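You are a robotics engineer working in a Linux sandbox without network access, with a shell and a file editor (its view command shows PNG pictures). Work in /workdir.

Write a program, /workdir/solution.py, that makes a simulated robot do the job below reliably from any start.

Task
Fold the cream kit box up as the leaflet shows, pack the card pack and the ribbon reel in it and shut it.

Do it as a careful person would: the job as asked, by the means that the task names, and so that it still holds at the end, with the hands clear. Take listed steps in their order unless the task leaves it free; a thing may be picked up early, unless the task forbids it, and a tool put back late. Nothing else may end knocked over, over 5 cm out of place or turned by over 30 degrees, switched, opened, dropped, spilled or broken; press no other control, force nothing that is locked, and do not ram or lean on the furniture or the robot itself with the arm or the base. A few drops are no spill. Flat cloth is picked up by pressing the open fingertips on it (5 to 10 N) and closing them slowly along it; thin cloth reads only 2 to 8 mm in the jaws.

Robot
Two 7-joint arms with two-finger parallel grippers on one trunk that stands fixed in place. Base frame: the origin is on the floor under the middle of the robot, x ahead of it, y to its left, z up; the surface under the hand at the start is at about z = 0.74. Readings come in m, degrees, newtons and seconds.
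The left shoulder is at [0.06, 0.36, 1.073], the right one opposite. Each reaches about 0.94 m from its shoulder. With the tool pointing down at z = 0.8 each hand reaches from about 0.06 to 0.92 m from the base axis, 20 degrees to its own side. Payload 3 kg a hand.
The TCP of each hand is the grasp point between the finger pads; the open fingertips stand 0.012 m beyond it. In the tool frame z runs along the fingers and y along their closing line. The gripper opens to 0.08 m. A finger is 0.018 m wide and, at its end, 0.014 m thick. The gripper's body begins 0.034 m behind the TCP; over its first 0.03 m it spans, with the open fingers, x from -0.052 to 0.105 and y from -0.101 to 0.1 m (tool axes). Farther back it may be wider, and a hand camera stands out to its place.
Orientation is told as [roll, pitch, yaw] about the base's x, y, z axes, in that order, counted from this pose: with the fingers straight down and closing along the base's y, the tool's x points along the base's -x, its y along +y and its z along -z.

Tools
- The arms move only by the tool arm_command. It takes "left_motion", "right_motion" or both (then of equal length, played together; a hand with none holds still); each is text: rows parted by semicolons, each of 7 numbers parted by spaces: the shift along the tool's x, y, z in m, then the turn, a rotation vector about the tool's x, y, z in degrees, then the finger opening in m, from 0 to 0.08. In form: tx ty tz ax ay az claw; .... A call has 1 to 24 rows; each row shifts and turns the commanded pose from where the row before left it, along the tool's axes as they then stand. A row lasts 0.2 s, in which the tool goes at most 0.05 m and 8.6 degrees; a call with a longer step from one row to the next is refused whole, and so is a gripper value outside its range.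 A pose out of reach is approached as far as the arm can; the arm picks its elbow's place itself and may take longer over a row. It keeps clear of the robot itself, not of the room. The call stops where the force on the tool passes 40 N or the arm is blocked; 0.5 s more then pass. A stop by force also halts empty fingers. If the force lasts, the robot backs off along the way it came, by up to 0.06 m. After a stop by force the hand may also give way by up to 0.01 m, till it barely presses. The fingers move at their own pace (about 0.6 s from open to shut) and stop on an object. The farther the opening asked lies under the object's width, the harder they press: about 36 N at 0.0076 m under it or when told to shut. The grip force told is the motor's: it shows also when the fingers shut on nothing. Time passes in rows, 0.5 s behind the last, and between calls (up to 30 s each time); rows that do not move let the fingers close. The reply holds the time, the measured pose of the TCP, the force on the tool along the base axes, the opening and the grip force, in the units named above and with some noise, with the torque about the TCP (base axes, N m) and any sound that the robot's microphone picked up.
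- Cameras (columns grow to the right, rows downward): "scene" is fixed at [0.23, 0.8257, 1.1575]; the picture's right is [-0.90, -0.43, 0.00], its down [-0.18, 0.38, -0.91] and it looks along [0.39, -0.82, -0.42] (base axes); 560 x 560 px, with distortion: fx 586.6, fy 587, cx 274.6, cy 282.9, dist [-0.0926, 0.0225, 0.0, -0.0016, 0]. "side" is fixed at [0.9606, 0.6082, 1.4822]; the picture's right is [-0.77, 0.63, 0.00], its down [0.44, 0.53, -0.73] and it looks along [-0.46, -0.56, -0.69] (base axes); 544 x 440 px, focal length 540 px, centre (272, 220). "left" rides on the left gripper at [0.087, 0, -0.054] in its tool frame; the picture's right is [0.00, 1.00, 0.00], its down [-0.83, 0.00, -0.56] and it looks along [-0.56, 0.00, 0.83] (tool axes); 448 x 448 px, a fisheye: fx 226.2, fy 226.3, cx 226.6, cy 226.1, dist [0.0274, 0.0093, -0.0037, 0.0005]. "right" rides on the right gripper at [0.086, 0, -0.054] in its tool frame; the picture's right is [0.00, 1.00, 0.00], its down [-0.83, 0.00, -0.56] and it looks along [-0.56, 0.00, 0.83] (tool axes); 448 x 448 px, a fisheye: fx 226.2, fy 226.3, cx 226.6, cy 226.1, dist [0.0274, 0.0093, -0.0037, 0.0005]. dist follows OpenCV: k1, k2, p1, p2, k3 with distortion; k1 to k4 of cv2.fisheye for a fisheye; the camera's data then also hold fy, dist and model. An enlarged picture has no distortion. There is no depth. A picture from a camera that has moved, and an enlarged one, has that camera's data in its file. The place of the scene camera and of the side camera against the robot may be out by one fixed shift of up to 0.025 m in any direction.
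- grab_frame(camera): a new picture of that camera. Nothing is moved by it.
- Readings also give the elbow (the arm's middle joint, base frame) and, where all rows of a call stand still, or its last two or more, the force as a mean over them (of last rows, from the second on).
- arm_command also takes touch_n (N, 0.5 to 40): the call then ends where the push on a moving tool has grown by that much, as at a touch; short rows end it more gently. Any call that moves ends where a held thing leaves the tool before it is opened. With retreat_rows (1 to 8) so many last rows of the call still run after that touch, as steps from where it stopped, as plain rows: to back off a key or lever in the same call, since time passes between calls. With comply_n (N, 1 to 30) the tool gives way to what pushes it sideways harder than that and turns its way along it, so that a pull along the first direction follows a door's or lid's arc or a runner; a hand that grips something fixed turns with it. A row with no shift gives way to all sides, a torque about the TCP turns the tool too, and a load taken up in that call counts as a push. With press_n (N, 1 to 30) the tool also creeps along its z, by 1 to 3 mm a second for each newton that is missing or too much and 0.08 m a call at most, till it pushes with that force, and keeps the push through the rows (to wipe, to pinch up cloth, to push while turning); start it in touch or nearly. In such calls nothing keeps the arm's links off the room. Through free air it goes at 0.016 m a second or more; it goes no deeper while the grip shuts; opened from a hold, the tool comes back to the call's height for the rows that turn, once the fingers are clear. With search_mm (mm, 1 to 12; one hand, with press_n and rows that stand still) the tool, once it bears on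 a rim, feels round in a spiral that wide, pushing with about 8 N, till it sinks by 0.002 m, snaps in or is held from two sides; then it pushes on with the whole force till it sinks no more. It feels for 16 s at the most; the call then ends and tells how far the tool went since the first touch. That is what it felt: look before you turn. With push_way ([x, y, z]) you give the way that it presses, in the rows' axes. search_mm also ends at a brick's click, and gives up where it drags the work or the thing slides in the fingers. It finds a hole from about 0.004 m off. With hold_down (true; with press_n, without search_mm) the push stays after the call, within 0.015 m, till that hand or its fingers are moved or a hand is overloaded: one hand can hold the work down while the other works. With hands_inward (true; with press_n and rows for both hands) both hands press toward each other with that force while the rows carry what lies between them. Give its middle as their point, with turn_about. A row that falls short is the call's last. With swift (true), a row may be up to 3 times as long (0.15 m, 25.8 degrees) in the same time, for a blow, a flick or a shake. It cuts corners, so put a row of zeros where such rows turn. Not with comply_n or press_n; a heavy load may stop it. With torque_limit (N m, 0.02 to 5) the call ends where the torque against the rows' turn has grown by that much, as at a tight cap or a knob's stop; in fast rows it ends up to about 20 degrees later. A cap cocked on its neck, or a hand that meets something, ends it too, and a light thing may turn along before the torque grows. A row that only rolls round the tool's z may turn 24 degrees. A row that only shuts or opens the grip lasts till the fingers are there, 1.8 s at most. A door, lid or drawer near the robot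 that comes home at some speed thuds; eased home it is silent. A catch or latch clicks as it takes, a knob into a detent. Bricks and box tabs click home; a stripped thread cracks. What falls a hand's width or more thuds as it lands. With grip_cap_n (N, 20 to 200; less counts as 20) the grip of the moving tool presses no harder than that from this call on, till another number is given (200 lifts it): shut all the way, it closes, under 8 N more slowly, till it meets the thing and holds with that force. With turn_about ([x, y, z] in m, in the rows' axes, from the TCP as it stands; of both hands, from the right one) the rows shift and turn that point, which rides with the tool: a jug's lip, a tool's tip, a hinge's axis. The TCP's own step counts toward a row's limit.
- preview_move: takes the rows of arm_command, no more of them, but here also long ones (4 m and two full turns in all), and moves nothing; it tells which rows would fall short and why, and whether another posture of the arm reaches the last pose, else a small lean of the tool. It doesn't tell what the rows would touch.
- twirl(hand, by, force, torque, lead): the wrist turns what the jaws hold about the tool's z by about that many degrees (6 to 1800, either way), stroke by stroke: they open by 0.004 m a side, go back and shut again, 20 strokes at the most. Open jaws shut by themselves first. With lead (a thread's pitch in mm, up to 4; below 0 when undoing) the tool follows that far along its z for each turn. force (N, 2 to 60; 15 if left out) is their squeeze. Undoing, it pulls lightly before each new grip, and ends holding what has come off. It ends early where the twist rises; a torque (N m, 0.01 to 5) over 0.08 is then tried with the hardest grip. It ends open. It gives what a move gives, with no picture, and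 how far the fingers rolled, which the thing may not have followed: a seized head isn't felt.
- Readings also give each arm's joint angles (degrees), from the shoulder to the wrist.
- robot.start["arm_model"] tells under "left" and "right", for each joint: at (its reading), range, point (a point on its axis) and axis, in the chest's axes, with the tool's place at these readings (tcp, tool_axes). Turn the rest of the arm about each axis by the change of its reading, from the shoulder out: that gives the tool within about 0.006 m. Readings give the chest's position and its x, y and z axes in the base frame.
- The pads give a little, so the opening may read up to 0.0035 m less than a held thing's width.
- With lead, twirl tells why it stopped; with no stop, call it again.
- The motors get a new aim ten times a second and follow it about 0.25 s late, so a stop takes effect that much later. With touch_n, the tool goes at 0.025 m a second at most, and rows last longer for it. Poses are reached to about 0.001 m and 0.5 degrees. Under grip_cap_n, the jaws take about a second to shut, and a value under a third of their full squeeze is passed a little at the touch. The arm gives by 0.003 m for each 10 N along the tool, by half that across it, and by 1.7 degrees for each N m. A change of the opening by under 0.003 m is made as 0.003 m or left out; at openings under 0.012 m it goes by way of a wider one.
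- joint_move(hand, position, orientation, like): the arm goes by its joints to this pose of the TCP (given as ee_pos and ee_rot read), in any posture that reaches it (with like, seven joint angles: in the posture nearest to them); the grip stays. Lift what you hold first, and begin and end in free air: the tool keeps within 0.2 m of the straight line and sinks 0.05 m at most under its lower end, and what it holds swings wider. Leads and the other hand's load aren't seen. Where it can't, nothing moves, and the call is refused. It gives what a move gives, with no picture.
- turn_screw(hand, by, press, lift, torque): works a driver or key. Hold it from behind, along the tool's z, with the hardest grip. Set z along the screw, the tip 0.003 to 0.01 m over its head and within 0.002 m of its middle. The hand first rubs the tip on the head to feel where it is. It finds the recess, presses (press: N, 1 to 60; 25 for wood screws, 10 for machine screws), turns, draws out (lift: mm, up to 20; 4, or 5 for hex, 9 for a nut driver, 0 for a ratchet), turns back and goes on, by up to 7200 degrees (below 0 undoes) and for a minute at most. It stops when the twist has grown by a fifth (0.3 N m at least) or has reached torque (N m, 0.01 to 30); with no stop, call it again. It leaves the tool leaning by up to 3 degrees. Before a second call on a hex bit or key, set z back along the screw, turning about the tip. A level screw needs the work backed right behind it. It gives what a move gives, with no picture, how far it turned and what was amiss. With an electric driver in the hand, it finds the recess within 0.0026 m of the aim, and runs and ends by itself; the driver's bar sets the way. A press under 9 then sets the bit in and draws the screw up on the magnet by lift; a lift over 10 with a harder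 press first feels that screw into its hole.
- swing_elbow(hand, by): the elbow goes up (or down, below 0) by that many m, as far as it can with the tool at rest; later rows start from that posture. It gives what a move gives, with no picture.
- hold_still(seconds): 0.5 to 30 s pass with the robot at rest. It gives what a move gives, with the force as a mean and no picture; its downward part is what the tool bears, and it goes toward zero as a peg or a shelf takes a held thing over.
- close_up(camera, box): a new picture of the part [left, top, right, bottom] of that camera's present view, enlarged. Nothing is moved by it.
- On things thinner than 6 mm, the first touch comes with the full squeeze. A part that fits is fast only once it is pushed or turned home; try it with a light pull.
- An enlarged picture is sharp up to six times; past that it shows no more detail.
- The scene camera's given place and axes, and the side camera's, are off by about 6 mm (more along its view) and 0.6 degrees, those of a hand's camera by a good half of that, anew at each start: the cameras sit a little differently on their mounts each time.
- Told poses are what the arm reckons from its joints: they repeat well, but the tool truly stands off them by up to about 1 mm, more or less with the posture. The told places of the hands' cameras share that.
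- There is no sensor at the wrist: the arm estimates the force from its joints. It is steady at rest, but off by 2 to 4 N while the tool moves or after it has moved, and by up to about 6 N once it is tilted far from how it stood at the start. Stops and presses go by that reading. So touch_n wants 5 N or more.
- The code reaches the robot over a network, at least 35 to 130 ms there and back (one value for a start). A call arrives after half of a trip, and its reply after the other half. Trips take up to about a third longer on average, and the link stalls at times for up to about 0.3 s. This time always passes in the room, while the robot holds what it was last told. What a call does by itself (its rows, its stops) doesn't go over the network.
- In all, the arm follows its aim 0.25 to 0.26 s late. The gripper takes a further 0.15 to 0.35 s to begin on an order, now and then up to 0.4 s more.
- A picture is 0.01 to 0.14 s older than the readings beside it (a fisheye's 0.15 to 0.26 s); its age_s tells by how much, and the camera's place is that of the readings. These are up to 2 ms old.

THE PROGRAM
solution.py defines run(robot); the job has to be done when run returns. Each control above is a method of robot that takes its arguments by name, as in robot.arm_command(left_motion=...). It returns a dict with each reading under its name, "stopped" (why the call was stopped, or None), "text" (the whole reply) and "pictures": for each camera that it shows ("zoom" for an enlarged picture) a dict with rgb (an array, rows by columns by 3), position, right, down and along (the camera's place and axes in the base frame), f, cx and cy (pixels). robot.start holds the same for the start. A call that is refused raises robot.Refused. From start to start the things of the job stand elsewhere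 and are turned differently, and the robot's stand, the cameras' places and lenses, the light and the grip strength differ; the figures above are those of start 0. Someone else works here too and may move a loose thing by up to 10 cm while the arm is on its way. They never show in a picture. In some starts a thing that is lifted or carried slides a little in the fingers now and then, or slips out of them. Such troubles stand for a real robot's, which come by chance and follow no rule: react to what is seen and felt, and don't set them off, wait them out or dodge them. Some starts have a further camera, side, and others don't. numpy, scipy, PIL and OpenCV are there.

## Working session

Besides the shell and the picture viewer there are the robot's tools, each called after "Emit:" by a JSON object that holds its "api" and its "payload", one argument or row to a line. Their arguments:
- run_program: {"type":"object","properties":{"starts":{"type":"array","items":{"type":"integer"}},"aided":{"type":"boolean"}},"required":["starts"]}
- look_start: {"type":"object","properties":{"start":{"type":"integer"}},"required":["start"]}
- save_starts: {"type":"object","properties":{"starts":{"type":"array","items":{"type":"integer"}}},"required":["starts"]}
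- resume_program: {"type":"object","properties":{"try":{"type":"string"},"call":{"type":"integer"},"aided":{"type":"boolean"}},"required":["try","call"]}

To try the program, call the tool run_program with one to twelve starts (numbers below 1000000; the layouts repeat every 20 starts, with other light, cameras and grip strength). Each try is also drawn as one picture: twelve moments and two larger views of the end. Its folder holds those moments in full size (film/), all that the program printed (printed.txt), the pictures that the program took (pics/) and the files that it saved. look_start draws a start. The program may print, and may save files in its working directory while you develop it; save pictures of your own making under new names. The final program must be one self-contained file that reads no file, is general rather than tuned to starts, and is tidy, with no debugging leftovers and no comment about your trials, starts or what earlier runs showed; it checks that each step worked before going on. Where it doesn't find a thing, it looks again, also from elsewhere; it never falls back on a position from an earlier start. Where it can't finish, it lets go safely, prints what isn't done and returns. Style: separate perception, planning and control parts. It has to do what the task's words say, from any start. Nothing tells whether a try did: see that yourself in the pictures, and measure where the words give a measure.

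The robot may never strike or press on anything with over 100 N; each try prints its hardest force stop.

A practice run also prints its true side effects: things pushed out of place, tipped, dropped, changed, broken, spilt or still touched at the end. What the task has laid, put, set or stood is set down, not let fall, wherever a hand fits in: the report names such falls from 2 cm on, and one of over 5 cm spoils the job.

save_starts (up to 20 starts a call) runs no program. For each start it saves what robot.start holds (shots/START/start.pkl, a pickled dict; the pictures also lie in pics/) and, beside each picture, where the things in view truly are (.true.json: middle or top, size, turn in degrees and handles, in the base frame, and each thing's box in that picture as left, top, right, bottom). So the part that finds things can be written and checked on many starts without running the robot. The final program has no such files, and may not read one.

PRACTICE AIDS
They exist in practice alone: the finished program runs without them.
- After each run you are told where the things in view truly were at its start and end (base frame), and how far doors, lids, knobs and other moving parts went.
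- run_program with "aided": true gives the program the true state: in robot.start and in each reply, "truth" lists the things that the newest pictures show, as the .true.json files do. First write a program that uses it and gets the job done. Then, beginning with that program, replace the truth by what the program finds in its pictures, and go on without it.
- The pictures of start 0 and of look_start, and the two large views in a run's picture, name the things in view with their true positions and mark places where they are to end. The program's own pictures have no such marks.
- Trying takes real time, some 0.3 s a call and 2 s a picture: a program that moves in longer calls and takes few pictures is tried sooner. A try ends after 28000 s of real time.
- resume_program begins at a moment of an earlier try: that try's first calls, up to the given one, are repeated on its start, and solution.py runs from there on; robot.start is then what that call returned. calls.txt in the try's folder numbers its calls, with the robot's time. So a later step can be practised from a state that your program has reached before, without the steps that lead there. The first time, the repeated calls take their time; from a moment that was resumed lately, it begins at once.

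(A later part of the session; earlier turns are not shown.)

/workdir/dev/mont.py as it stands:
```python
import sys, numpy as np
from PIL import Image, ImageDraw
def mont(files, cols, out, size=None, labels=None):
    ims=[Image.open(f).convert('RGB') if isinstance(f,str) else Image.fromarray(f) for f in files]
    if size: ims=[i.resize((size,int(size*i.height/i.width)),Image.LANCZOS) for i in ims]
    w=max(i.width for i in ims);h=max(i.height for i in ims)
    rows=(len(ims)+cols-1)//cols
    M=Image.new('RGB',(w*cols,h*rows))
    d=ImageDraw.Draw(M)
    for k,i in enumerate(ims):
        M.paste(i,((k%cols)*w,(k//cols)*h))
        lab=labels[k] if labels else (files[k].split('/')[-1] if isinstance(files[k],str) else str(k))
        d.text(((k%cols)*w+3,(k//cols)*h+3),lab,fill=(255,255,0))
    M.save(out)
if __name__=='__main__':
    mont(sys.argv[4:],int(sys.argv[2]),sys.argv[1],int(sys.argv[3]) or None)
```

```bash
cd /workdir; ls; ls dev; wc -l dev/*.py; cat dev/lib.py
```

```text
dev
pics
runs
shots
solution.py
start0
clear.py
dry.py
e1.py
e10.py
e11.py
e12.py
e13.py
e14.py
e15.py
e2.py
e3.py
e4.py
e5.py
e6.py
e7.py
e8.py
e9.py
last.sh
lib.py
m.png
m2.png
m_left.png
m_right.png
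m_scene.png
mk.sh
model.py
mont.py
opt.py
prim.py
st.py
truth.py
util.py
   89 dev/clear.py
   54 dev/dry.py
   24 dev/e1.py
    3 dev/e10.py
    6 dev/e11.py
    6 dev/e12.py
   12 dev/e13.py
   37 dev/e14.py
   14 dev/e15.py
   26 dev/e2.py
   30 dev/e3.py
   21 dev/e4.py
   30 dev/e5.py
   27 dev/e6.py
   43 dev/e7.py
   27 dev/e8.py
   17 dev/e9.py
  113 dev/lib.py
   89 dev/model.py
   16 dev/mont.py
   37 dev/opt.py
  140 dev/prim.py
  104 dev/st.py
   13 dev/truth.py
    8 dev/util.py
  986 total
import numpy as np, json, pickle
import cv2
from scipy.spatial.transform import Rotation as Rot
from PIL import Image
np.set_printoptions(precision=1, suppress=True, linewidth=200)
DOWN=np.diag([-1.0,1.0,-1.0])
def log(*a):
    with open('log.txt','a') as f: print(*a,file=f)
def rx(a): return Rot.from_euler('x',a,degrees=True).as_matrix()
def ry(a): return Rot.from_euler('y',a,degrees=True).as_matrix()
def rz(a): return Rot.from_euler('z',a,degrees=True).as_matrix()
def rpy(r): return Rot.from_euler('xyz',r,degrees=True).as_matrix()@DOWN
def V(*a): return np.array(a,float)

def project(pic,P):
    d=np.asarray(P,float)-np.asarray(pic['position'])
    x,y,z=d@np.asarray(pic['right']),d@np.asarray(pic['down']),d@np.asarray(pic['along'])
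    k=pic.get('dist'); m=pic.get('model')
    if m=='fisheye':
        r=np.hypot(x,y)+1e-12; th=np.arctan2(r,z); t2=th*th
        s=th*(1+t2*(k[0]+t2*(k[1]+t2*(k[2]+t2*k[3]))))/r
        u,v=x*s,y*s
    else:
        u,v=x/z,y/z
        if k is not None:
            r2=u*u+v*v; g=1+r2*(k[0]+r2*(k[1]+r2*k[4]))
            u,v=u*g+2*k[2]*u*v+k[3]*(r2+2*u*u),v*g+k[2]*(r2+2*v*v)+2*k[3]*u*v
    return np.stack([pic['f']*u+pic['cx'],pic.get('fy',pic['f'])*v+pic['cy']],-1)

CAMS={'scene': {'position': [0.2848, 0.6844, 1.2127], 'right': [-0.9326, -0.361, 0.0], 'down': [-0.1733, 0.4478, -0.8772], 'along': [0.3167, -0.818, -0.4801], 'f': 549.1, 'cx': 274.6, 'cy': 282.9, 'fy': 549.5, 'dist': [-0.0926, 0.0225, 0.0, -0.0016, 0], 'model': 'radial'}, 'side': {'position': [0.7597, -0.496, 1.494], 'right': [0.9059, 0.4235, 0.0], 'down': [0.3399, -0.7271, -0.5964], 'along': [-0.2526, 0.5403, -0.8027], 'f': 508.5, 'cx': 272.0, 'cy': 220.0}}
class Rig:
    def __init__(s,robot):
        s.robot=robot; s.r=robot.start; s.cmd={}; s.gap={}
        for h in ('left','right'):
            s.sync(h); s.gap[h]=min(0.08,round(s.r[h+'_finger_gap'],3))
            if s.gap[h]<0.002: s.gap[h]=0
        s.c=np.zeros(3); s.B=np.eye(3); s.T={}; s.n=0
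        s.note(s.r)
    def note(s,r):
        for t in r.get('truth',[]): s.T[t['name'].replace('cream kit box ','')]=dict(t,t=r.get('t'))
    def meas(s,h): return V(*s.r[h+'_ee_pos']),rpy(s.r[h+'_ee_rot'])
    def sync(s,h): s.cmd[h]=s.meas(h)
    def setbox(s):
        T=s.T; c=V(*T['cream kit box']['centre'])
        yaw=T['cream kit box']['yaw']
        if 'lid' in T and 'back wall' in T and abs(T['back wall']['now'])<30:
            d=V(*T['lid']['pivot'])-c; 
            if 'lid flap' in T and abs(T['lid']['now'])<30: d=V(*T['lid flap']['pivot'])-c
            yaw=np.degrees(np.arctan2(d[1],d[0]))-90
        s.c=V(c[0],c[1],0.74); s.B=rz(yaw); s.yaw=yaw
    def P(s,tip,R,off=(0,0,12)):
        """box-frame mm position of the tool point off (mm, tool axes) -> world TCP pose"""
        Rw=s.B@R
        return s.c+s.B@V(*tip)/1000-Rw@V(*off)/1000,Rw
    def where(s,h,off=(0,0,12)):
        p,R=s.meas(h); return s.B.T@(p+R@V(*off)/1000-s.c)*1000
    def go(s,left=None,right=None,step=0.04,turn=8.0,tail=0,**kw):
        """paths: lists of (pos,R[,gap]); equal length if both"""
        paths={h:([p] if isinstance(p,tuple) else p) for h,p in (('left',left),('right',right)) if p is not None}
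        n=len(next(iter(paths.values()))); s.last=list(paths)
        cur={h:s.cmd[h] for h in paths}; rows={h:[] for h in paths}; poses={h:[] for h in paths}
        gap=dict(s.gap)
        for i in range(n):
            k=1
            for h,p in paths.items():
                k=max(k,int(np.ceil(np.linalg.norm(p[i][0]-cur[h][0])/step-1e-6)),int(np.ceil(np.degrees(Rot.from_matrix(cur[h][1].T@p[i][1]).magnitude())/turn-1e-6)))
            for h,p in paths.items():
                p0,R0=cur[h]; w=Rot.from_matrix(R0.T@p[i][1]).as_rotvec(); a,A=p0,R0
                g0=gap[h]
                if len(p[i])>2: gap[h]=p[i][2]
                for j in range(1,k+1):
                    b=p0+(p[i][0]-p0)*j/k; Bm=R0@Rot.from_rotvec(w*j/k).as_matrix()
                    rows[h].append(list(A.T@(b-a))+list(np.degrees(w/k))+[gap[h]]); poses[h].append((b,Bm)); a,A=b,Bm
                cur[h]=(a,A)
        for h in paths:
            for _ in range(tail): rows[h].append([0]*6+[gap[h]]); poses[h].append(cur[h])
        m=len(next(iter(rows.values())))
        for i in range(0,m,24):
            a={h+'_motion':';'.join(' '.join(f'{v:.6f}' for v in r) for r in rows[h][i:i+24]) for h in paths}
            s.r=s.robot.arm_command(**a,**kw); s.note(s.r); s.n+=1
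            for h in paths: s.cmd[h]=poses[h][min(m,i+24)-1]; s.gap[h]=rows[h][min(m,i+24)-1][6]
            extra=[l for l in s.r['text'].split('\n') if not l.startswith(('t:','left_','right_','chest','left joints','right joints','stops so far'))]
            if extra and not s.r['stopped']: log('   !',' / '.join(extra)[-130:])
            if s.r['stopped'] and 'touch_n' not in kw and 'left the tool' not in s.r['stopped'] or 'out of reach' in s.r['text']:
                log('ABORT',s.r['stopped'],s.r['left_joint angles'],s.r['right_joint angles']); s.show('abort',hands=['left','right']); s.snap('scene',(0,0,100),0.25); s.snap('side',(0,0,100),0.25); raise SystemExit
            if s.r['stopped'] or 'press_n' in kw or 'out of reach' in s.r['text']:
                for h in paths: s.sync(h)
                if s.r['stopped']: log('   stopped',s.r['stopped'][:70]); return False
        return True
    def rest(s,h):
        s.go(**{h:s.cmd[h]},tail=1); s.sync(h)
    def hold(s,h,tip,R,n=15,gap=0.0):
        s.go(**{h:g_(s,tip,R,10)+(gap,)},tail=1); s.sync(h)
        s.go(**{h:g_(s,tip,R,1.5)},step=0.005)
        s.go(**{h:[s.cmd[h]]*6},press_n=n,hold_down=True,push_way=list(s.cmd[h][1].T@V(0,0,-1)))
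    def show(s,tag,parts=(),hands=None):
        o=f"{tag:10s} #{s.n} t={s.r['t']:.0f}"
        for h in hands or s.last:
            p,R=s.meas(h)
            o+=f" {h[0].upper()} {s.where(h)} e{s.B.T@(p-s.cmd[h][0])*1000} F{s.B.T@V(*s.r[h+'_ft_force'])}"
        b=s.T.get('cream kit box')
        if b: o+=" box%s y%d t%d"%(np.round(s.B.T@(V(*b['centre'])-s.c)*1000).astype(int),b['yaw'],b['tilt'])
        for n in parts:
            if n in s.T: o+=f" | {n}={s.T[n]['now']}"+('' if s.T[n]['t']==s.r['t'] else '(old)')
        log(o)
    def snap(s,cam='scene',centre=(0,0,20),half=0.12):
        pic=CAMS[cam]
        c=s.c+s.B@V(*centre)/1000
        u=project(pic,c); w=pic['f']*half/np.linalg.norm(c-np.asarray(pic['position']))
        r=s.robot.close_up(camera=cam,box=[int(u[0]-w),int(u[1]-w),int(u[0]+w),int(u[1]+w)]); s.n+=1
        return r

def g_(s,tip,R,dz): return s.P(V(*tip)+V(0,0,dz),R)
```

```bash
cd /workdir; cat dev/prim.py; cat dev/mk.sh dev/last.sh
```

```text
UP=V(0,0,1)
def rot(axis,a): return Rot.from_rotvec(np.asarray(axis,float)*np.radians(a)).as_matrix()
def force(g,h): return g.B.T@V(*g.r[h+'_ft_force'])
def angles(g,names): return ' '.join(f"{n}={g.T[n]['now']}"+('' if g.T[n]['t']==g.r['t'] else '*') for n in names if n in g.T)
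def boxnow(g):
    b=g.T['cream kit box']; return "box%s y%d t%d"%(np.round(g.B.T@(V(*b['centre'])-g.c)*1000).astype(int)[:2],b['yaw'],b['tilt'])
def bear(g,h,n,F0):
    way=list(g.cmd[h][1].T@V(0,0,-1)); p,Rw=g.cmd[h]
    sh=V(0.06,0.36 if h=='left' else -0.36,p[2])-p; sh*=0.0035*n/28/np.linalg.norm(sh)
    q=p+V(0,0,-0.002-0.00025*n)+sh*0.7
    g.go(**{h:(q,Rw)},step=0.003,tail=2); log('   pre',force(g,h)-F0)
    g.go(**{h:[(q+sh*0.3*min(1,k/3),Rw) for k in range(6)]},press_n=n,hold_down=True,push_way=way)
def hold(g,h,tip,R,n=28,gap=0.08):
    low=9*abs(R[2,0])+(gap*500+14)*abs(R[2,1]); tip=V(tip[0],tip[1],(tip[2] if len(tip)>2 else 3)+low)
    g.go(**{h:[g.P(tip+V(0,0,15),R)+(gap,)]})
    g.go(**{h:g.P(tip+V(0,0,2),R)},step=0.007,tail=2); F0=force(g,h); bear(g,h,n,F0)
    log(f'hold {h} {g.where(h)} F{force(g,h)-F0} tare{F0}',boxnow(g))
def release(g,h,dz=70):
    g.sync(h); p,R=g.cmd[h]; g.go(**{h:[(p+V(0,0,0.012),R),(p+V(0,0,dz/1000),R)]},tail=1); g.sync(h)
def ear(g,h,sx,sy,tops=(165,),lean=4,w=15,rho=40,tilt=4,dwell=8):
    name=('left ' if sx<0 else 'right ')+('front' if sy<0 else 'back')+' ear'; side=('left' if sx<0 else 'right')+' side'
    L=ry(sx*lean)
    def B(al,ww=w,back=0):
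        t=np.radians(al); rad=V(-sx*np.sin(t),sy*np.cos(t),0); nrm=V(-sx*np.cos(t),-sy*np.sin(t),0)
        yaw=np.degrees(np.arctan2(nrm[1],nrm[0]))
        R=L@rot(np.cross(nrm,UP),tilt)@rz(yaw)@DOWN
        return g.P(V(sx*86.5,sy*63.3,1.5)+L@(rad*rho-nrm*(1.5+back)+UP*ww),R,(-9,0,12))+(0.0,)
    def show(tag): log(f"{tag:7s} #{g.n} F{force(g,h)} {angles(g,[name,side])} {boxnow(g)}")
    log('--- ear',name)
    g.go(**{h:g.P((0,110*sy,100),rz(-90*sy)@DOWN)+(0.0,)})
    g.go(**{h:[B(-26,75,12),B(-26,w+3,12)]},step=0.02); show('0')
    g.go(**{h:[B(a) for a in np.linspace(-22,90,15)]})
    a0=90
    for t in tops:
        g.go(**{h:[B(a) for a in np.linspace(a0,t,8)]},tail=2); wait(g,dwell); show(f'{t}')
        g.go(**{h:[B(a) for a in np.linspace(t,45,8)]},tail=2); show('rel'); a0=45
    g.go(**{h:B(45,85)})

def pinch_hold(g,h,tip,R,n=25):
    tip=V(*tip); sx=np.sign(tip[0])
    g.go(**{h:g.P(tip+V(15*sx,0,70),R)+(0.05,)},tail=3)
    g.go(**{h:[g.P(tip+V(15*sx,0,2),R),g.P(tip+V(0,0,2),R)]},tail=2); F0=force(g,h); log('around',boxnow(g),short(g))
    g.go(**{h:g.cmd[h]+(0.0,)},tail=5); log('pinched',g.r[h+'_finger_gap'],force(g,h)-F0,boxnow(g))
    g.cmd[h]=(g.cmd[h][0]+V(0,0,0.002),g.cmd[h][1]); g.sync(h); bear(g,h,n,F0)
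    log(f'hold {h} {g.where(h)} F{force(g,h)-F0} tare{F0}',boxnow(g),angles(g,['left side','right side']))
def chain(a1,a2,a3,s):
    """point of the inner wall's mid plane, its direction and its outer normal, in (Y,z)"""
    d=lambda a:V(-np.cos(np.radians(a)),np.sin(np.radians(a)))
    t=a1+a2+a3
    return V(-66.5,1.5)+53*d(a1)+7*d(a1+a2)+s*d(t),d(t),d(t-90)
FR=['front wall','wall top','inner wall','left side','right side','left front ear','right front ear']
def short(g,names=FR): return ' '.join(''.join(w[0] for w in n.split())+'='+(str(g.T[n]['now'])+('' if g.T[n]['t']==g.r['t'] else '*') if n in g.T else '?') for n in names)
class Panel:
    """closed fingers, outer face toward the hinge"""
    def __init__(s,g,h,name,hinge,out,yaw,r,watch=(),lean=0):
        s.g,s.h,s.r=g,h,r; s.o=V(*hinge,0); s.out=V(*out,0); s.watch=[name,*watch]; s.name=name
        R0=rot(s.out,lean)@rz(yaw)@DOWN; s.off=(0,-14*np.sign(R0[:,1]@s.out),12) if abs(R0[:,1]@s.out)>0.5 else (-9*np.sign(R0[:,0]@s.out),0,12); s.low=9*abs(np.sin(np.radians(lean))); s.R0=R0; s.tilt=-2
    def pose(s,u,z,t=None): return s.g.P(s.o+s.out*u+UP*(z+s.low),rot(np.cross(UP,s.out),s.tilt if t is None else t)@s.R0,s.off)+(0.0,)
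    def go(s,pts,**kw): return s.g.go(**{s.h:[s.pose(*p) for p in pts]},**kw)
    def state(s):
        w=s.g.where(s.h,s.off)-s.o; F=force(s.g,s.h); return V(w@s.out,w[2]-s.low),V(F@s.out,F[2])
    def show(s,tag):
        w,F=s.state(); log(f"{tag:6s} #{s.g.n} uz={w} F{F} {short(s.g,s.watch)} {boxnow(s.g)}")
    def arc(s,th,r):
        t=np.radians(th); return V(r*np.cos(t)+1.5*np.sin(t),1.5+r*np.sin(t)-1.5*np.cos(t))
    def bite(s,N=14,stops=(8,17,30,50),above=70,keep=False):
        r=s.r; log('--- bite',s.name)
        s.go([(r+7,above)],tail=2); s.go([(r+7,10)],tail=2); w0,F0=s.state()
        c=V(r-4,-1.0); s.go([(r+6,-0.5),c],step=0.004,tail=2)
        for i in range(3):
            w,F=s.state(); miss=N-(F-F0)[0]
            if miss<2 or not hasattr(s.g.robot,'twirl'): break
            c=c-V(min(miss*0.36,4),0); s.go([c],tail=2)
        s.show('in'); w,F=s.state(); o=V(w[0]-r,0); d=c-o-s.arc(0,r); pre=-d[0]; t0=0; dz=d[1]
        for t1 in stops:
            s.go([o+s.arc(t,r)-pre*V(np.cos(np.radians(t)),0.8*np.sin(np.radians(t)))+V(0,dz) for t in np.linspace(t0,t1,5)[1:]],tail=2); s.show(f'up{t1}'); t0=t1
            w,F=s.state(); t=np.radians(t1); pre+=np.clip((N*(1-max(0,t1-20)/90)-(F-F0)@V(np.cos(t),np.sin(t)))*0.3,-2.5,2.5)
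        if not keep: s.go([(r+7,w[1]+4)],step=0.01,tail=1); s.show('rel')
    def sweep(s,top=155,above=None,rr=None,dwell=10,tilt=0):
        r=s.r; rr=rr or r-11; log('--- sweep',s.name); s.tilt=tilt; z0=4+18*np.sin(np.radians(tilt))
        if above: s.go([(r+7,above)],tail=2)
        s.go([(r+7,15),(r+5,z0)],step=0.02)
        s.go([np.maximum(s.arc(t,r)-V(0,max(0,9-(t-10)*0.1)),V(-99,z0-1)) for t in range(14,61,4)]+[(r*0.28,rr),(1.5,rr)],step=0.01,tail=2); s.show('90')
        s.go([s.arc(t,rr) for t in np.linspace(90,top,8)],step=0.01,tail=2); wait(s.g,dwell); s.show(f'o{top}')
        s.go([s.arc(t,rr) for t in np.linspace(top,90,6)]+[(r-10,rr)],step=0.02,tail=2); s.show('rel')
        s.go([(r-10,90)])

def wait(g,t):
    if t: g.r=g.robot.hold_still(seconds=t); g.note(g.r); g.n+=1
def nudge(g,h,sx,Y,R,to=86.5):
    side=('left' if sx<0 else 'right')+' side'
    off=(0,-14*sx*np.sign(R[0,1]),12); P=lambda X,z:g.P((sx*X,Y,z),R,off)+(0.0,)
    g.go(**{h:[P(108,80),P(108,42),P(to,42)]},step=0.02,tail=2); log('nudge',short(g,[side]),force(g,h),boxnow(g))
    g.go(**{h:[P(104,42),P(104,90)]},step=0.02,tail=1); log('nudged',short(g,[side]))
def keys(g,h,K,pose,n=5,**kw):
    K=[V(*k) for k in K]
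    for a,b in zip(K[:-1],K[1:]):
        g.go(**{h:[pose(*(a+(b-a)*u)) for u in np.linspace(0,1,n+1)[1:]]},tail=2,**kw)
        log(f"{str(b[:3].astype(int)):11s}#{g.n} F{force(g,h)} gap{g.r[h+'_finger_gap']*1000:.0f} {short(g)} {boxnow(g)}")
def scoop(g,X=52):
    def pose(a1,a2,a3,s,lean):
        p,d,n=chain(a1,a2,a3,s); c=p+n*1.5
        return g.P((X,c[0],max(c[1],11)),rx(lean)@DOWN,(0,-40,12))+(0.08,)
    R=rx(38)@DOWN; Q=lambda Y,z:g.P((X,Y,z),R,(0,-40,12))+(0.08,)
    g.go(right=Q(-195,70),tail=3); g.go(right=[Q(-195,13),Q(-165,11)],step=0.02,tail=1); log('under',short(g))
    keys(g,'right',[(0,0,15,38,38),(0,8,30,18,38),(14,12,32,17,38),(35,12,32,17,38),(62,12,32,18,34),(86,14,32,20,25)],pose)
    wait(g,6); log('waited',short(g))
    K=[V(86,14,32,20,25),V(35,10,22,20,25)]
    keys(g,'right',K,pose)
    g.go(right=g.P((X,-150,130),rx(25)@DOWN,(0,-40,12)),tail=1); log('scooped',g.n,short(g))

def tuck(g,X=0,gap=34):
    def pose(a1,a2,a3,s,lean):
        p,d,n=chain(a1,a2,a3,s); c=p+n*1.5
        return g.P((X,c[0],c[1]),rx(lean)@DOWN,(0,gap/2+14,12))+(gap/1000,)
    def jaw(z,w): return g.P((X,-70,z),DOWN,(0,-w/2,12))+(w/1000,)
    def show(tag): log(f"{tag:9s}#{g.n} F{force(g,'right')} z{g.where('right')[2]:.1f} gap{g.r['right_finger_gap']*1000:.1f} {g.r['right_gripper_force']} {short(g)} {boxnow(g)}", g.r['text'].split('sound')[-1][:60] if 'sound' in g.r['text'] else '')
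    g.go(right=g.P((X,-185,125),rx(30)@DOWN)+(gap/1000,),tail=3)
    g.go(right=pose(30,5,15,36,30),tail=1)
    keys(g,'right',[(30,5,15,44,30),(60,9,33,44,30),(84,11,40,43,24),(86,18,62,39,10)],pose)
    for z in (60,50,40,30,19):
        g.go(right=jaw(z,gap),step=0.006,tail=2); show(f'z{z}')
    for w in (26,18,12):
        g.go(right=[jaw(19,w)],step=0.002,tail=4); show(f'w{w}')
    seat(g,X)
def seat(g,X=0,w=8.4):
    def jaw(z,w): return g.P((X,-68.5,z),DOWN,(0,-w/2,12))+(w/1000,)
    def show(tag): log(f"{tag:6s}#{g.n} F{force(g,'right')} z{g.where('right')[2]:.1f} gap{g.r['right_finger_gap']*1000:.1f} {g.r['right_gripper_force']} {short(g,FR[:3])} {boxnow(g)}", g.r.get('heard',''))
    g.go(right=jaw(17,w),tail=5); show('w')
    for z in (10,5,1,-2):
        while not g.go(right=[jaw(z,w)],step=0.002,tail=2): pass
        show(f'z{z}')
        if force(g,'right')[2]>26 or g.r.get('heard'): break
    wait(g,5); show('wait')
    g.go(right=[g.cmd['right']+(0.03,)],tail=4); show('open')
    g.sync('right'); g.go(right=[jaw(80,9)[:2]],tail=2); show('up')
def to_lid(g):
    g.sync('left'); g.go(left=g.cmd['left']+(0.04,),tail=4); release(g,'left',70); log('unpinched',short(g),boxnow(g))
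    RL=rx(-30)@rz(90)@DOWN
    g.go(left=g.P((0,145,100),RL)+(0.08,),tail=2); hold(g,'left',(0,145),RL,30); g.setbox()
#!/bin/bash
cat /workdir/dev/lib.py /workdir/dev/prim.py /workdir/dev/st.py "$@" > /workdir/solution.py
#!/bin/bash
cd /workdir; d=$(ls -d runs/* | sort -V | tail -1); echo $d; cat $d/log.txt; tail -n 12 $d/printed.txt | cut -c1-300; ls $d/pics/*_zoom.png >/dev/null 2>&1 && python3 dev/mont.py dev/m.png ${1:-4} ${2:-450} $d/pics/*_zoom.png
```

```bash
cd /workdir; cat dev/st.py; cat dev/e14.py; cat dev/e15.py
```

```text
YH,YW=40,-30
def sides(g):
    RL=rx(-37)@rz(90)@DOWN
    g.go(left=g.P((0,140,120),RL)+(0.08,),right=g.P((0,-200,160),DOWN)+(0.0,))
    hold(g,'left',(0,YH),RL,30); g.show('h1'); g.setbox()
    Panel(g,'right','wall top',(0,-121),(0,-1),0,56.5,watch=['front wall','inner wall']).bite(N=15,stops=(10,22,36,55,72)); g.setbox(); g.show('chain')
    for sx,name in ((1,'right side'),(-1,'left side')):
        g.go(right=g.P((0,-150,90),rz(90)@DOWN))
        f=Panel(g,'right',name,(sx*86.5,YW),(sx,0),90,53); g.go(right=g.P((sx*160,-100,80),f.R0)); f.bite(N=13,above=50)
        g.go(right=g.P((sx*160,-100,80),f.R0)); g.setbox(); g.show(name)
    release(g,'left',20); g.setbox()
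    hold(g,'left',(0,155),RL,30); g.show('h3'); g.setbox()
    Panel(g,'right','left side',(-86.5,30),(-1,0),90,53,watch=['left front ear']).sweep(153,70); g.show('sweepL')
    g.setbox()
    Panel(g,'right','right side',(86.5,30),(1,0),90,53,watch=['right front ear']).sweep(153,90); g.show('sweepR')
    g.setbox()
def ears(g):
    for sx in (1,-1):
        ear(g,'right',sx,-1,(148,)); g.setbox(); g.show('ear')
    g.go(right=g.P((0,-108,100),rz(90)@DOWN)+(0.08,),tail=3)
    hold(g,'right',(0,-108),rx(17)@rz(90)@DOWN,25); g.setbox(); g.show('h4')
    release(g,'left',100); g.go(left=g.P((0,160,110),DOWN))
    for sx in (1,-1):
        ear(g,'left',sx,1,(146,)); g.setbox(); g.show('ear')
        if sx>0: g.go(left=g.P((90,50,100),rz(-90)@DOWN)); nudge(g,'left',1,40,rz(-90)@DOWN); g.go(left=g.P((0,110,100),rz(-90)@DOWN))
def front(g,sx=1,yaw=90):
    g.go(left=[g.P((-40*sx,90,110),DOWN),g.P((-86*sx,60,110),rx(-20)@rz(90)@DOWN)])
    pinch_hold(g,'left',(-86.5*sx,35,36),rx(-31)@rz(90)@DOWN); g.setbox(); g.show('pinch')
    release(g,'right',70); g.setbox(); log(boxnow(g),force(g,'left'))
    g.setbox(); g.show('ready')

LD=['back wall','lid','lid flap','left lid wing','right lid wing']
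def ori(yaw,lx=0,ly=0): return rx(-ly)@ry(lx)@rz(yaw)@DOWN
def wing_far(g):
    release(g,'left',100); g.go(left=g.P((120,260,130),DOWN)+(0.0,)); g.setbox()
    RR=ori(59,-19,-16)
    g.go(right=[g.P((-30,-40,170),ori(30))+(0.058,),g.P((-55,149,130),RR)]); hold(g,'right',(-55,149),RR,28,0.058); g.setbox(); g.show('h5')
    f=Panel(g,'left','right lid wing',(82,207),(1,0),0,44.5,watch=['lid'],lean=-11)
    f.bite(N=10,above=70); g.setbox(); f.sweep(151,tilt=15); g.setbox(); g.show('far wing')
def wing_near(g):
    g.go(left=g.P((110,270,130),ori(36))+(0.03,)); release(g,'right',90); g.go(right=[g.P((-120,150,120),ori(120))+(0.0,),g.P((-140,187,100),ori(180))])
    RL=ori(36,24,35)
    g.go(left=g.P((50,228,110),RL)); hold(g,'left',(50,228),RL,28,0.03); g.setbox(); g.show('h6',['right lid wing'])
    f=Panel(g,'right','left lid wing',(-82,187),(-1,0),180,44.5,watch=['lid'],lean=-10)
    f.bite(N=10,above=70); g.setbox(); f.sweep(151,tilt=14); g.setbox(); g.show('near wing',['right lid wing'])
def flap(g):
    release(g,'left',100); g.go(left=[g.P((45,310,130),ori(-20)),g.P((45,310,110),ori(-90))+(0.0,)])
    RR=ori(90,-8,-9); g.go(right=g.P((-15,148,120),RR)+(0.04,)); hold(g,'right',(-15,148),RR,28,0.04); g.setbox(); g.show('h7',['right lid wing'])
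    f=Panel(g,'left','lid flap',(45,242.7),(0,1),-90,44.3,watch=['lid'],lean=8); f.bite(N=13,above=80); g.setbox(); f.sweep(157,tilt=20); g.setbox(); g.show('flap')
def wings(g): wing_far(g); wing_near(g); flap(g)
def lidpt(b,l,s,n=1.5):
    d=lambda a:V(np.cos(np.radians(a)),np.sin(np.radians(a)))
    return V(66.5,1.5)+53.1*d(b)+s*d(b+l)+n*d(b+l-90)
def anchor_front(g):
    RR=rx(43)@rz(90)@DOWN
    g.go(right=g.P((0,-56,110),RR)+(0.08,),tail=2); hold(g,'right',(0,-56,56),RR,20); g.setbox(); g.show('h7')
def lkeys(g,K,X=0,yaw=-90,n=5):
    def pose(b,l,s,lean):
        c=lidpt(b,l,s)
        if b+l+lean<90: c=lidpt(b,l,123.1)-(123.1-s)*V(np.sin(np.radians(lean)),np.cos(np.radians(lean)))
        return g.P((X,c[0],c[1]),rx(-lean)@rz(yaw)@DOWN,(9*(1 if yaw>0 else -1),0,12))+(0.0,)
    K=[V(*k) for k in K]
    for a,b in zip(K[:-1],K[1:]):
        g.go(left=[pose(*(a+(b-a)*u)) for u in np.linspace(0,1,n+1)[1:]],tail=2)
        log(f"{str(b[:3].astype(int)):11s}#{g.n} F{force(g,'left')} {short(g,LD)} {boxnow(g)}")
def anchor_bar(g,Y=3,lean=28):
    RR=ori(90,0,-lean); g.go(right=g.P((0,Y,110),RR)+(0.0,),tail=2)
    z=54.5-46*np.cos(np.radians(lean))+18*np.sin(np.radians(lean))
    g.go(right=g.P((0,Y,z+12),RR),tail=2); F0=force(g,'right')
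    g.go(right=g.P((0,Y,z-8),RR),touch_n=6); log('touch',z,g.where('right'),force(g,'right')-F0); g.sync('right')
    bear(g,'right',25,F0); log('bar',g.where('right'),force(g,'right')-F0,boxnow(g)); g.setbox(); g.show('anchor')
def backwall(g):
    def pose(b,l,out=0,z=26):
        c=lidpt(b,l,123.1+out,0); t=np.radians((b+l)*0.66+90)
        return g.P((0,c[0]+z*np.cos(t),c[1]+z*np.sin(t)),rx((b+l)*0.66)@DOWN)
    g.go(left=[g.P((20,270,120),ori(-45)),pose(0,0,0,90)+(0.03,)],tail=2); g.go(left=pose(0,0),tail=1); g.go(left=pose(0,0)+(0.0,),tail=5)
    log('pinched',g.r['left_finger_gap'],force(g,'left'),short(g,LD))
    b0=0
    for b1 in (10,20,32,45):
        g.go(left=[pose(b,min(6,0.5*b),min(1.5,b/5)) for b in np.linspace(b0,b1,6)[1:]],tail=2); b0=b1
        log(f"b{b1} #{g.n} F{force(g,'left')} {short(g,LD)} {boxnow(g)}")
    wait(g,4)
    g.go(left=[pose(b,2,0) for b in np.linspace(45,16,8)[1:]],tail=2); log(f"down #{g.n} F{force(g,'left')} {short(g,LD)} {boxnow(g)}")
    g.go(left=g.cmd['left']+(0.04,),tail=4); g.go(left=pose(16,2,0,90),tail=1); log(f"free #{g.n} {short(g,LD)} {boxnow(g)}")
    g.go(left=[g.P((0,290,150),ori(-45))+(0.0,),g.P((0,290,130),ori(-90,0,25)),g.P((0,260,38),ori(-90,0,35))]); g.show('behind')
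    lkeys(g,[(17,0,103,35),(17,0,103,35),(30,2,105,45),(45,3,107,45),(60,4,100,38),(75,4,88,25),(89,4,80,12)]); wait(g,8); g.show('back')
    lkeys(g,[(89,4,80,12),(90,26,78,6)]); wait(g,3)
    lkeys(g,[(90,26,78,6),(85,4,80,12),(60,4,95,38),(38,2,103,48)]); g.go(left=g.P((0,260,100),ori(-90,0,48)),tail=1); log(short(g,LD)); g.show('lid up')
def pack(g):
    release(g,'right',110); g.setbox()
    for name,w,at,yaw in (('card pack',55,(24,3.5),90),('ribbon reel',52,(-36,3.5),0)):
        t=g.T[name]; c=V(*t['centre']); R=rz((t['yaw']+90+90)%180-90)@DOWN
        g.go(right=(V(c[0],c[1],0.87),R,0.08),tail=1); g.go(right=(V(c[0],c[1],0.766),R),tail=1); g.go(right=g.cmd['right']+((w-8)/1000,),tail=5)
        g.go(right=(V(c[0],c[1],0.87),R),tail=1); log(name,g.r['right_finger_gap'],force(g,'right'))
        g.go(right=g.P((*at,100),ori(yaw)),tail=1); g.go(right=g.P((*at,20),ori(yaw)),tail=2); F0=force(g,'right')
        g.go(right=g.P((*at,6),ori(yaw)),touch_n=5); log('down',g.where('right'),force(g,'right')-F0); g.sync('right')
        g.go(right=g.cmd['right']+((w+8)/1000,),tail=5); release(g,'right',100); log(g.B.T@(V(*g.T[name]['centre'])-g.c)*1000,boxnow(g)); g.setbox(); g.show('packed')
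def shut(g):
    anchor_front(g)
    lkeys(g,[(38,2,103,48),(50,8,90,45),(70,10,80,25),(90,20,70,12),(90,36,70,12),(90,45,65,14),(90,55,60,16),(90,65,58,18),(90,72,58,18),(90,77,58,18)])
    g.snap('scene',(0,0,60),0.14); g.snap('side',(0,0,60),0.14)
    g.sync('right'); p,R=g.cmd['right']; g.go(right=[(p+V(0,0,0.002),R),(p+g.B@V(0,-0.05,0.01),R)],step=0.01,tail=1); g.go(right=g.P((0,-200,150),ori(90)))
    lkeys(g,[(90,77,58,18),(90,84,85,6),(90,90,90,0),(90,92,90,0)]); wait(g,10); log(short(g,LD),g.r.get('heard'))
    release(g,'left',100); log(short(g,LD)); wait(g,10); log(short(g,LD)); g.go(left=g.P((0,300,200),ori(-90)))
def flap_press(g):
    release(g,'right',110); g.go(right=g.P((0,0,130),ori(90,0,-10)))
    g.sync('left'); P=lambda Y,z:g.P((45,Y,z),ori(-90,0,4))+(0.0,)
    g.go(left=P(213,17),step=0.005,tail=2); log('flap',short(g,LD),force(g,'left'),g.where('left'))
    for z in (10,7,5):
        g.go(left=P(211,z),step=0.005,tail=2); log('flap',z,short(g,LD),force(g,'left'),g.where('left'))
    wait(g,10); log('flap',short(g,LD),force(g,'left'))
    g.go(left=[P(213,17),P(225,40),P(262,50),P(262,100)],step=0.015,tail=1); log('flap',short(g,LD),boxnow(g)); g.setbox()
def backwall2(g):
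    anchor_bar(g)
    def pose(b,l,out=0,z=26):
        c=lidpt(b,l,75+out,-z); return g.P((83,c[0],c[1]),ori(-90,0,20-b-l))
    g.go(left=[pose(0,0,0,90)+(0.03,)],tail=2); g.go(left=pose(0,0),tail=1); g.go(left=pose(0,0)+(0.0,),tail=5)
    log('pinched',g.r['left_finger_gap'],force(g,'left'),short(g,LD))
    b0=0
    for b1 in (10,20,32,48):
        g.go(left=[pose(b,min(4,0.4*b),min(0.5,b/10)) for b in np.linspace(b0,b1,6)[1:]],tail=2); b0=b1
        log(f"b{b1} #{g.n} F{force(g,'left')} {short(g,LD)} {boxnow(g)}")
    wait(g,5)
    g.go(left=[pose(b,1,0) for b in np.linspace(48,19,8)[1:]],tail=2); log(f"down #{g.n} F{force(g,'left')} {short(g,LD)} {boxnow(g)}")
    g.go(left=g.cmd['left']+(0.03,),tail=4); g.go(left=pose(19,1,0,90),tail=1); log(f"free #{g.n} {short(g,LD)} {boxnow(g)}")
    g.go(left=[g.P((60,290,150),ori(-90,0,10))+(0.0,),g.P((0,290,130),ori(-90,0,25)),g.P((0,260,40),ori(-90,0,35))]); g.show('behind')
    lkeys(g,[(19,0,103,35),(19,0,103,35),(30,2,105,45),(45,3,107,45),(60,4,100,38),(75,4,88,25),(90,6,80,12)]); wait(g,8); g.show('back')
    lkeys(g,[(90,6,80,12),(60,4,95,38),(38,2,103,48)]); g.go(left=g.P((0,260,100),ori(-90,0,48)),tail=1); log(short(g,LD)); g.show('lid up')
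def shut2(g):
    RR=ori(90,0,-14); tip=(-107,-69,55)
    g.go(right=g.P((-107,-69,110),RR)+(0.08,),tail=2); hold(g,'right',tip,RR,25); g.setbox(); g.show('h7')
    lkeys(g,[(38,2,103,48),(50,8,95,45),(70,10,90,25),(90,20,88,12),(90,36,80,12),(90,49,70,14),(90,58,70,14),(90,65,70,14),(90,70,70,14),(90,76,70,14),(90,84,70,14)],X=-35)
    g.sync('right'); p,R=g.cmd['right']; g.go(right=[(p+V(0,0,0.010),R),(p+g.B@V(0,-0.04,0.014),R)],step=0.01,tail=1); log('off',short(g,LD),boxnow(g)); g.sync('right')
    g.go(right=[g.P((0,-200,150),ori(90))],tail=1); log('off',short(g,LD),boxnow(g))
    lkeys(g,[(90,84,70,14),(90,89,70,10),(90,93,70,10)],X=-35); wait(g,10); log(short(g,LD),g.r.get('heard'))
    release(g,'left',100); log(short(g,LD)); wait(g,10); log(short(g,LD)); g.go(left=g.P((0,300,200),ori(-90))); g.show('end')
def run(robot):
    g=Rig(robot); g.setbox(); g.n=207
    for n,c,y in (('card pack',(0.539,-0.259,0.756),-85),('ribbon reel',(0.669,-0.255,0.756),-88)): g.T.setdefault(n,dict(centre=c,yaw=y,t=0))
    flap_press(g); backwall2(g); pack(g); shut2(g)
    g.snap('scene',(0,0,50),0.14); g.snap('side',(0,0,50),0.14)
def run(robot):
    g=Rig(robot); g.setbox(); g.n=214
    g.go(left=g.P((45,300,130),ori(-90,0,10))+(0.0,)); 
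    RR=ori(90,-8,-20); g.go(right=g.P((-15,140,120),RR)+(0.04,)); hold(g,'right',(-15,140),RR,28,0.04); g.setbox()
    P=lambda Y,z:g.P((35,Y,z),ori(-90,0,12))+(0.0,)
    def arc(t,r=30): return P(242.7+r*np.cos(np.radians(t))-9*np.sin(np.radians(t)),max(1.5+r*np.sin(np.radians(t)),7))
    for T in (3,30):
        g.go(left=[P(215,80),P(215,30)],tail=1); log('behind',short(g,LD))
        g.go(left=[arc(t) for t in np.linspace(100,0,11)],tail=2); log('flat',short(g,LD),force(g,'left'))
        wait(g,T); log('flat',T,short(g,LD),force(g,'left'))
        g.go(left=[arc(t) for t in np.linspace(0,110,11)]+[P(215,80)],tail=2); log('free',short(g,LD)); wait(g,10); log('free',short(g,LD))
        g.go(left=[P(300,80),P(300,30),P(238,30)],step=0.02,tail=1); log('in',short(g,LD)); g.go(left=[P(300,30),P(300,80)],tail=1); log('top',short(g,LD))
    release(g,'right',100); g.go(left=g.P((0,300,250),DOWN),right=g.P((0,-300,250),DOWN))
    g.snap('scene',(350,-30,130),0.17)
```

```bash
cd /workdir; ls runs | tail -5; ls runs/$(ls runs | head -1); ls runs/$(ls runs | head -1)/pics | head -40; cat shots/16/pics/*scene*.true.json | head -c 6000
```

```text
042_start16
043_start16
044_start16
045_start16
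046_start16
calls.txt
film
film.png
pics
printed.txt
solution.py
000_left.json
000_left.png
000_right.json
000_right.png
000_scene.json
000_scene.png
000_side.json
000_side.png
001_zoom.json
001_zoom.png
002_zoom.json
002_zoom.png
003_zoom.json
003_zoom.png
004_zoom.json
004_zoom.png
005_zoom.json
005_zoom.png
007_zoom.json
007_zoom.png
008_zoom.json
008_zoom.png
{"time_s": 0.0, "things": [{"name": "cream kit box", "centre": [0.537, 0.017, 0.741], "size": [0.173, 0.133, 0.003], "yaw": 4.0, "tilt": 0, "foot_top_z": [0.74, 0.743], "box": [205, 285, 338, 347]}, {"name": "card pack", "centre": [0.539, -0.259, 0.756], "size": [0.055, 0.09, 0.016], "yaw": -85.0, "tilt": 0, "foot_top_z": [0.748, 0.764], "box": [297, 223, 348, 247]}, {"name": "cream kit box inside", "top": [0.536, 0.019, 0.743], "size": [0.146, 0.096], "yaw": 4.0}, {"name": "ribbon reel", "centre": [0.669, -0.255, 0.756], "size": [0.052, 0.052, 0.016], "yaw": -88.0, "tilt": 0, "foot_top_z": [0.748, 0.764], "box": [247, 218, 273, 235]}, {"name": "cream kit box right back ear", "centre": [0.643, 0.117, 0.741], "handles": [[0.637, 0.14, 0.741]], "moves": "turns", "axis": [1.0, 0.07, 0.0], "pivot": [0.646, 0.088, 0.741], "now": 0.0, "shut_open": [90.0, 0.0], "box": [163, 320, 204, 349]}, {"name": "cream kit box right lid wing", "centre": [0.625, 0.208, 0.741], "handles": [[0.642, 0.222, 0.741]], "moves": "turns", "axis": [0.07, -1.0, 0.0], "pivot": [0.606, 0.204, 0.741], "now": 0.0, "shut_open": [90.0, 0.0], "box": [130, 349, 191, 401]}, {"name": "cream kit box right side", "centre": [0.649, 0.025, 0.741], "moves": "turns", "axis": [0.07, -1.0, 0.0], "pivot": [0.623, 0.023, 0.741], "now": -0.0, "shut_open": [90.0, 0.0], "box": [174, 281, 235, 326]}, {"name": "cream kit box back wall", "centre": [0.53, 0.11, 0.741],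 "moves": "turns", "axis": [1.0, 0.07, 0.0], "pivot": [0.532, 0.084, 0.741], "now": -0.0, "shut_open": [90.0, 0.0], "box": [190, 327, 319, 370]}, {"name": "cream kit box lid", "centre": [0.524, 0.198, 0.741], "moves": "turns", "axis": [1.0, 0.07, 0.0], "pivot": [0.528, 0.137, 0.741], "now": -0.0, "shut_open": [90.0, 0.0], "box": [152, 347, 308, 433]}, {"name": "leaflet", "centre": [0.888, -0.013, 0.873], "size": [0.42, 0.193, 0.265], "yaw": -93.0, "tilt": 0, "foot_top_z": [0.74, 1.005], "box": [-22, 105, 203, 344]}, {"name": "cream kit box right front ear", "centre": [0.656, -0.067, 0.741], "handles": [[0.653, -0.09, 0.741]], "moves": "turns", "axis": [-1.0, -0.07, 0.0], "pivot": [0.654, -0.038, 0.741], "now": -0.0, "shut_open": [90.0, 0.0], "box": [208, 266, 245, 285]}, {"name": "cream kit box lid flap", "centre": [0.519, 0.281, 0.741], "handles": [[0.518, 0.296, 0.741]], "moves": "turns", "axis": [1.0, 0.07, 0.0], "pivot": [0.52, 0.259, 0.741], "now": 0.0, "shut_open": [90.0, 0.0], "box": [148, 405, 278, 458]}, {"name": "goods board", "centre": [0.609, -0.257, 0.744], "size": [0.12, 0.3, 0.008], "yaw": -88.0, "tilt": 0, "foot_top_z": [0.74, 0.748], "box": [207, 215, 368, 261]}, {"name": "cream kit box left back ear", "centre": [0.417, 0.102, 0.741], "handles": [[0.426, 0.125, 0.741]], "moves": "turns", "axis": [1.0, 0.07, 0.0], "pivot": [0.419, 0.073, 0.741], "now": 0.0, "shut_open": [90.0, 0.0], "box": [312, 345, 355, 377]}, {"name": "cream kit box front wall", "centre": [0.543, -0.076, 0.741], "moves": "turns", "axis": [-1.0, -0.07, 0.0], "pivot": [0.541, -0.049, 0.741], "now": -0.0, "shut_open": [90.0, 0.0], "box": [237, 270, 344, 299]}, {"name": "cream kit box left lid wing", "centre": [0.423, 0.194, 0.741], "handles": [[0.404, 0.206, 0.741]], "moves": "turns", "axis":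 [-0.07, 1.0, 0.0], "pivot": [0.442, 0.193, 0.741], "now": 0.0, "shut_open": [90.0, 0.0], "box": [284, 371, 332, 429]}]}
```

```bash
cd /workdir; d=runs/$(ls runs | head -1); cat $d/solution.py | head -40; python3 dev/mont.py dev/m.png 4 400 $d/pics/*_zoom.png; ls runs/*/pics/*zoom.png | wc -l
```

```text
import numpy as np, json
from PIL import Image
def run(robot):
    print(json.dumps(robot.start.get('truth')))
    for box in ([0,130,160,290],[120,130,280,290],[0,240,160,400],[120,220,280,380]):
        r=robot.close_up(camera='scene',box=box)
        print(r['text'], r['pictures']['zoom']['rgb'].shape)
    r=robot.close_up(camera='side',box=[0,200,240,440])
    r=robot.arm_command(left_motion='0.04 0 -0.03 0 0 0 0.08; 0.04 0 -0.03 0 0 0 0.08;0.04 0 -0.03 0 0 0 0.08;0.04 0 0 0 0 0 0.08;0.04 0 0 0 0 0 0.08')
    print(r['text'], list(r['pictures']), list(r))
    print(json.dumps(r.get('truth')))
    r=robot.close_up(camera='scene',box=[0,110,290,400])
    r=robot.close_up(camera='left',box=[100,60,360,320])
    print([a for a in dir(robot) if not a.startswith('_')])
98
```

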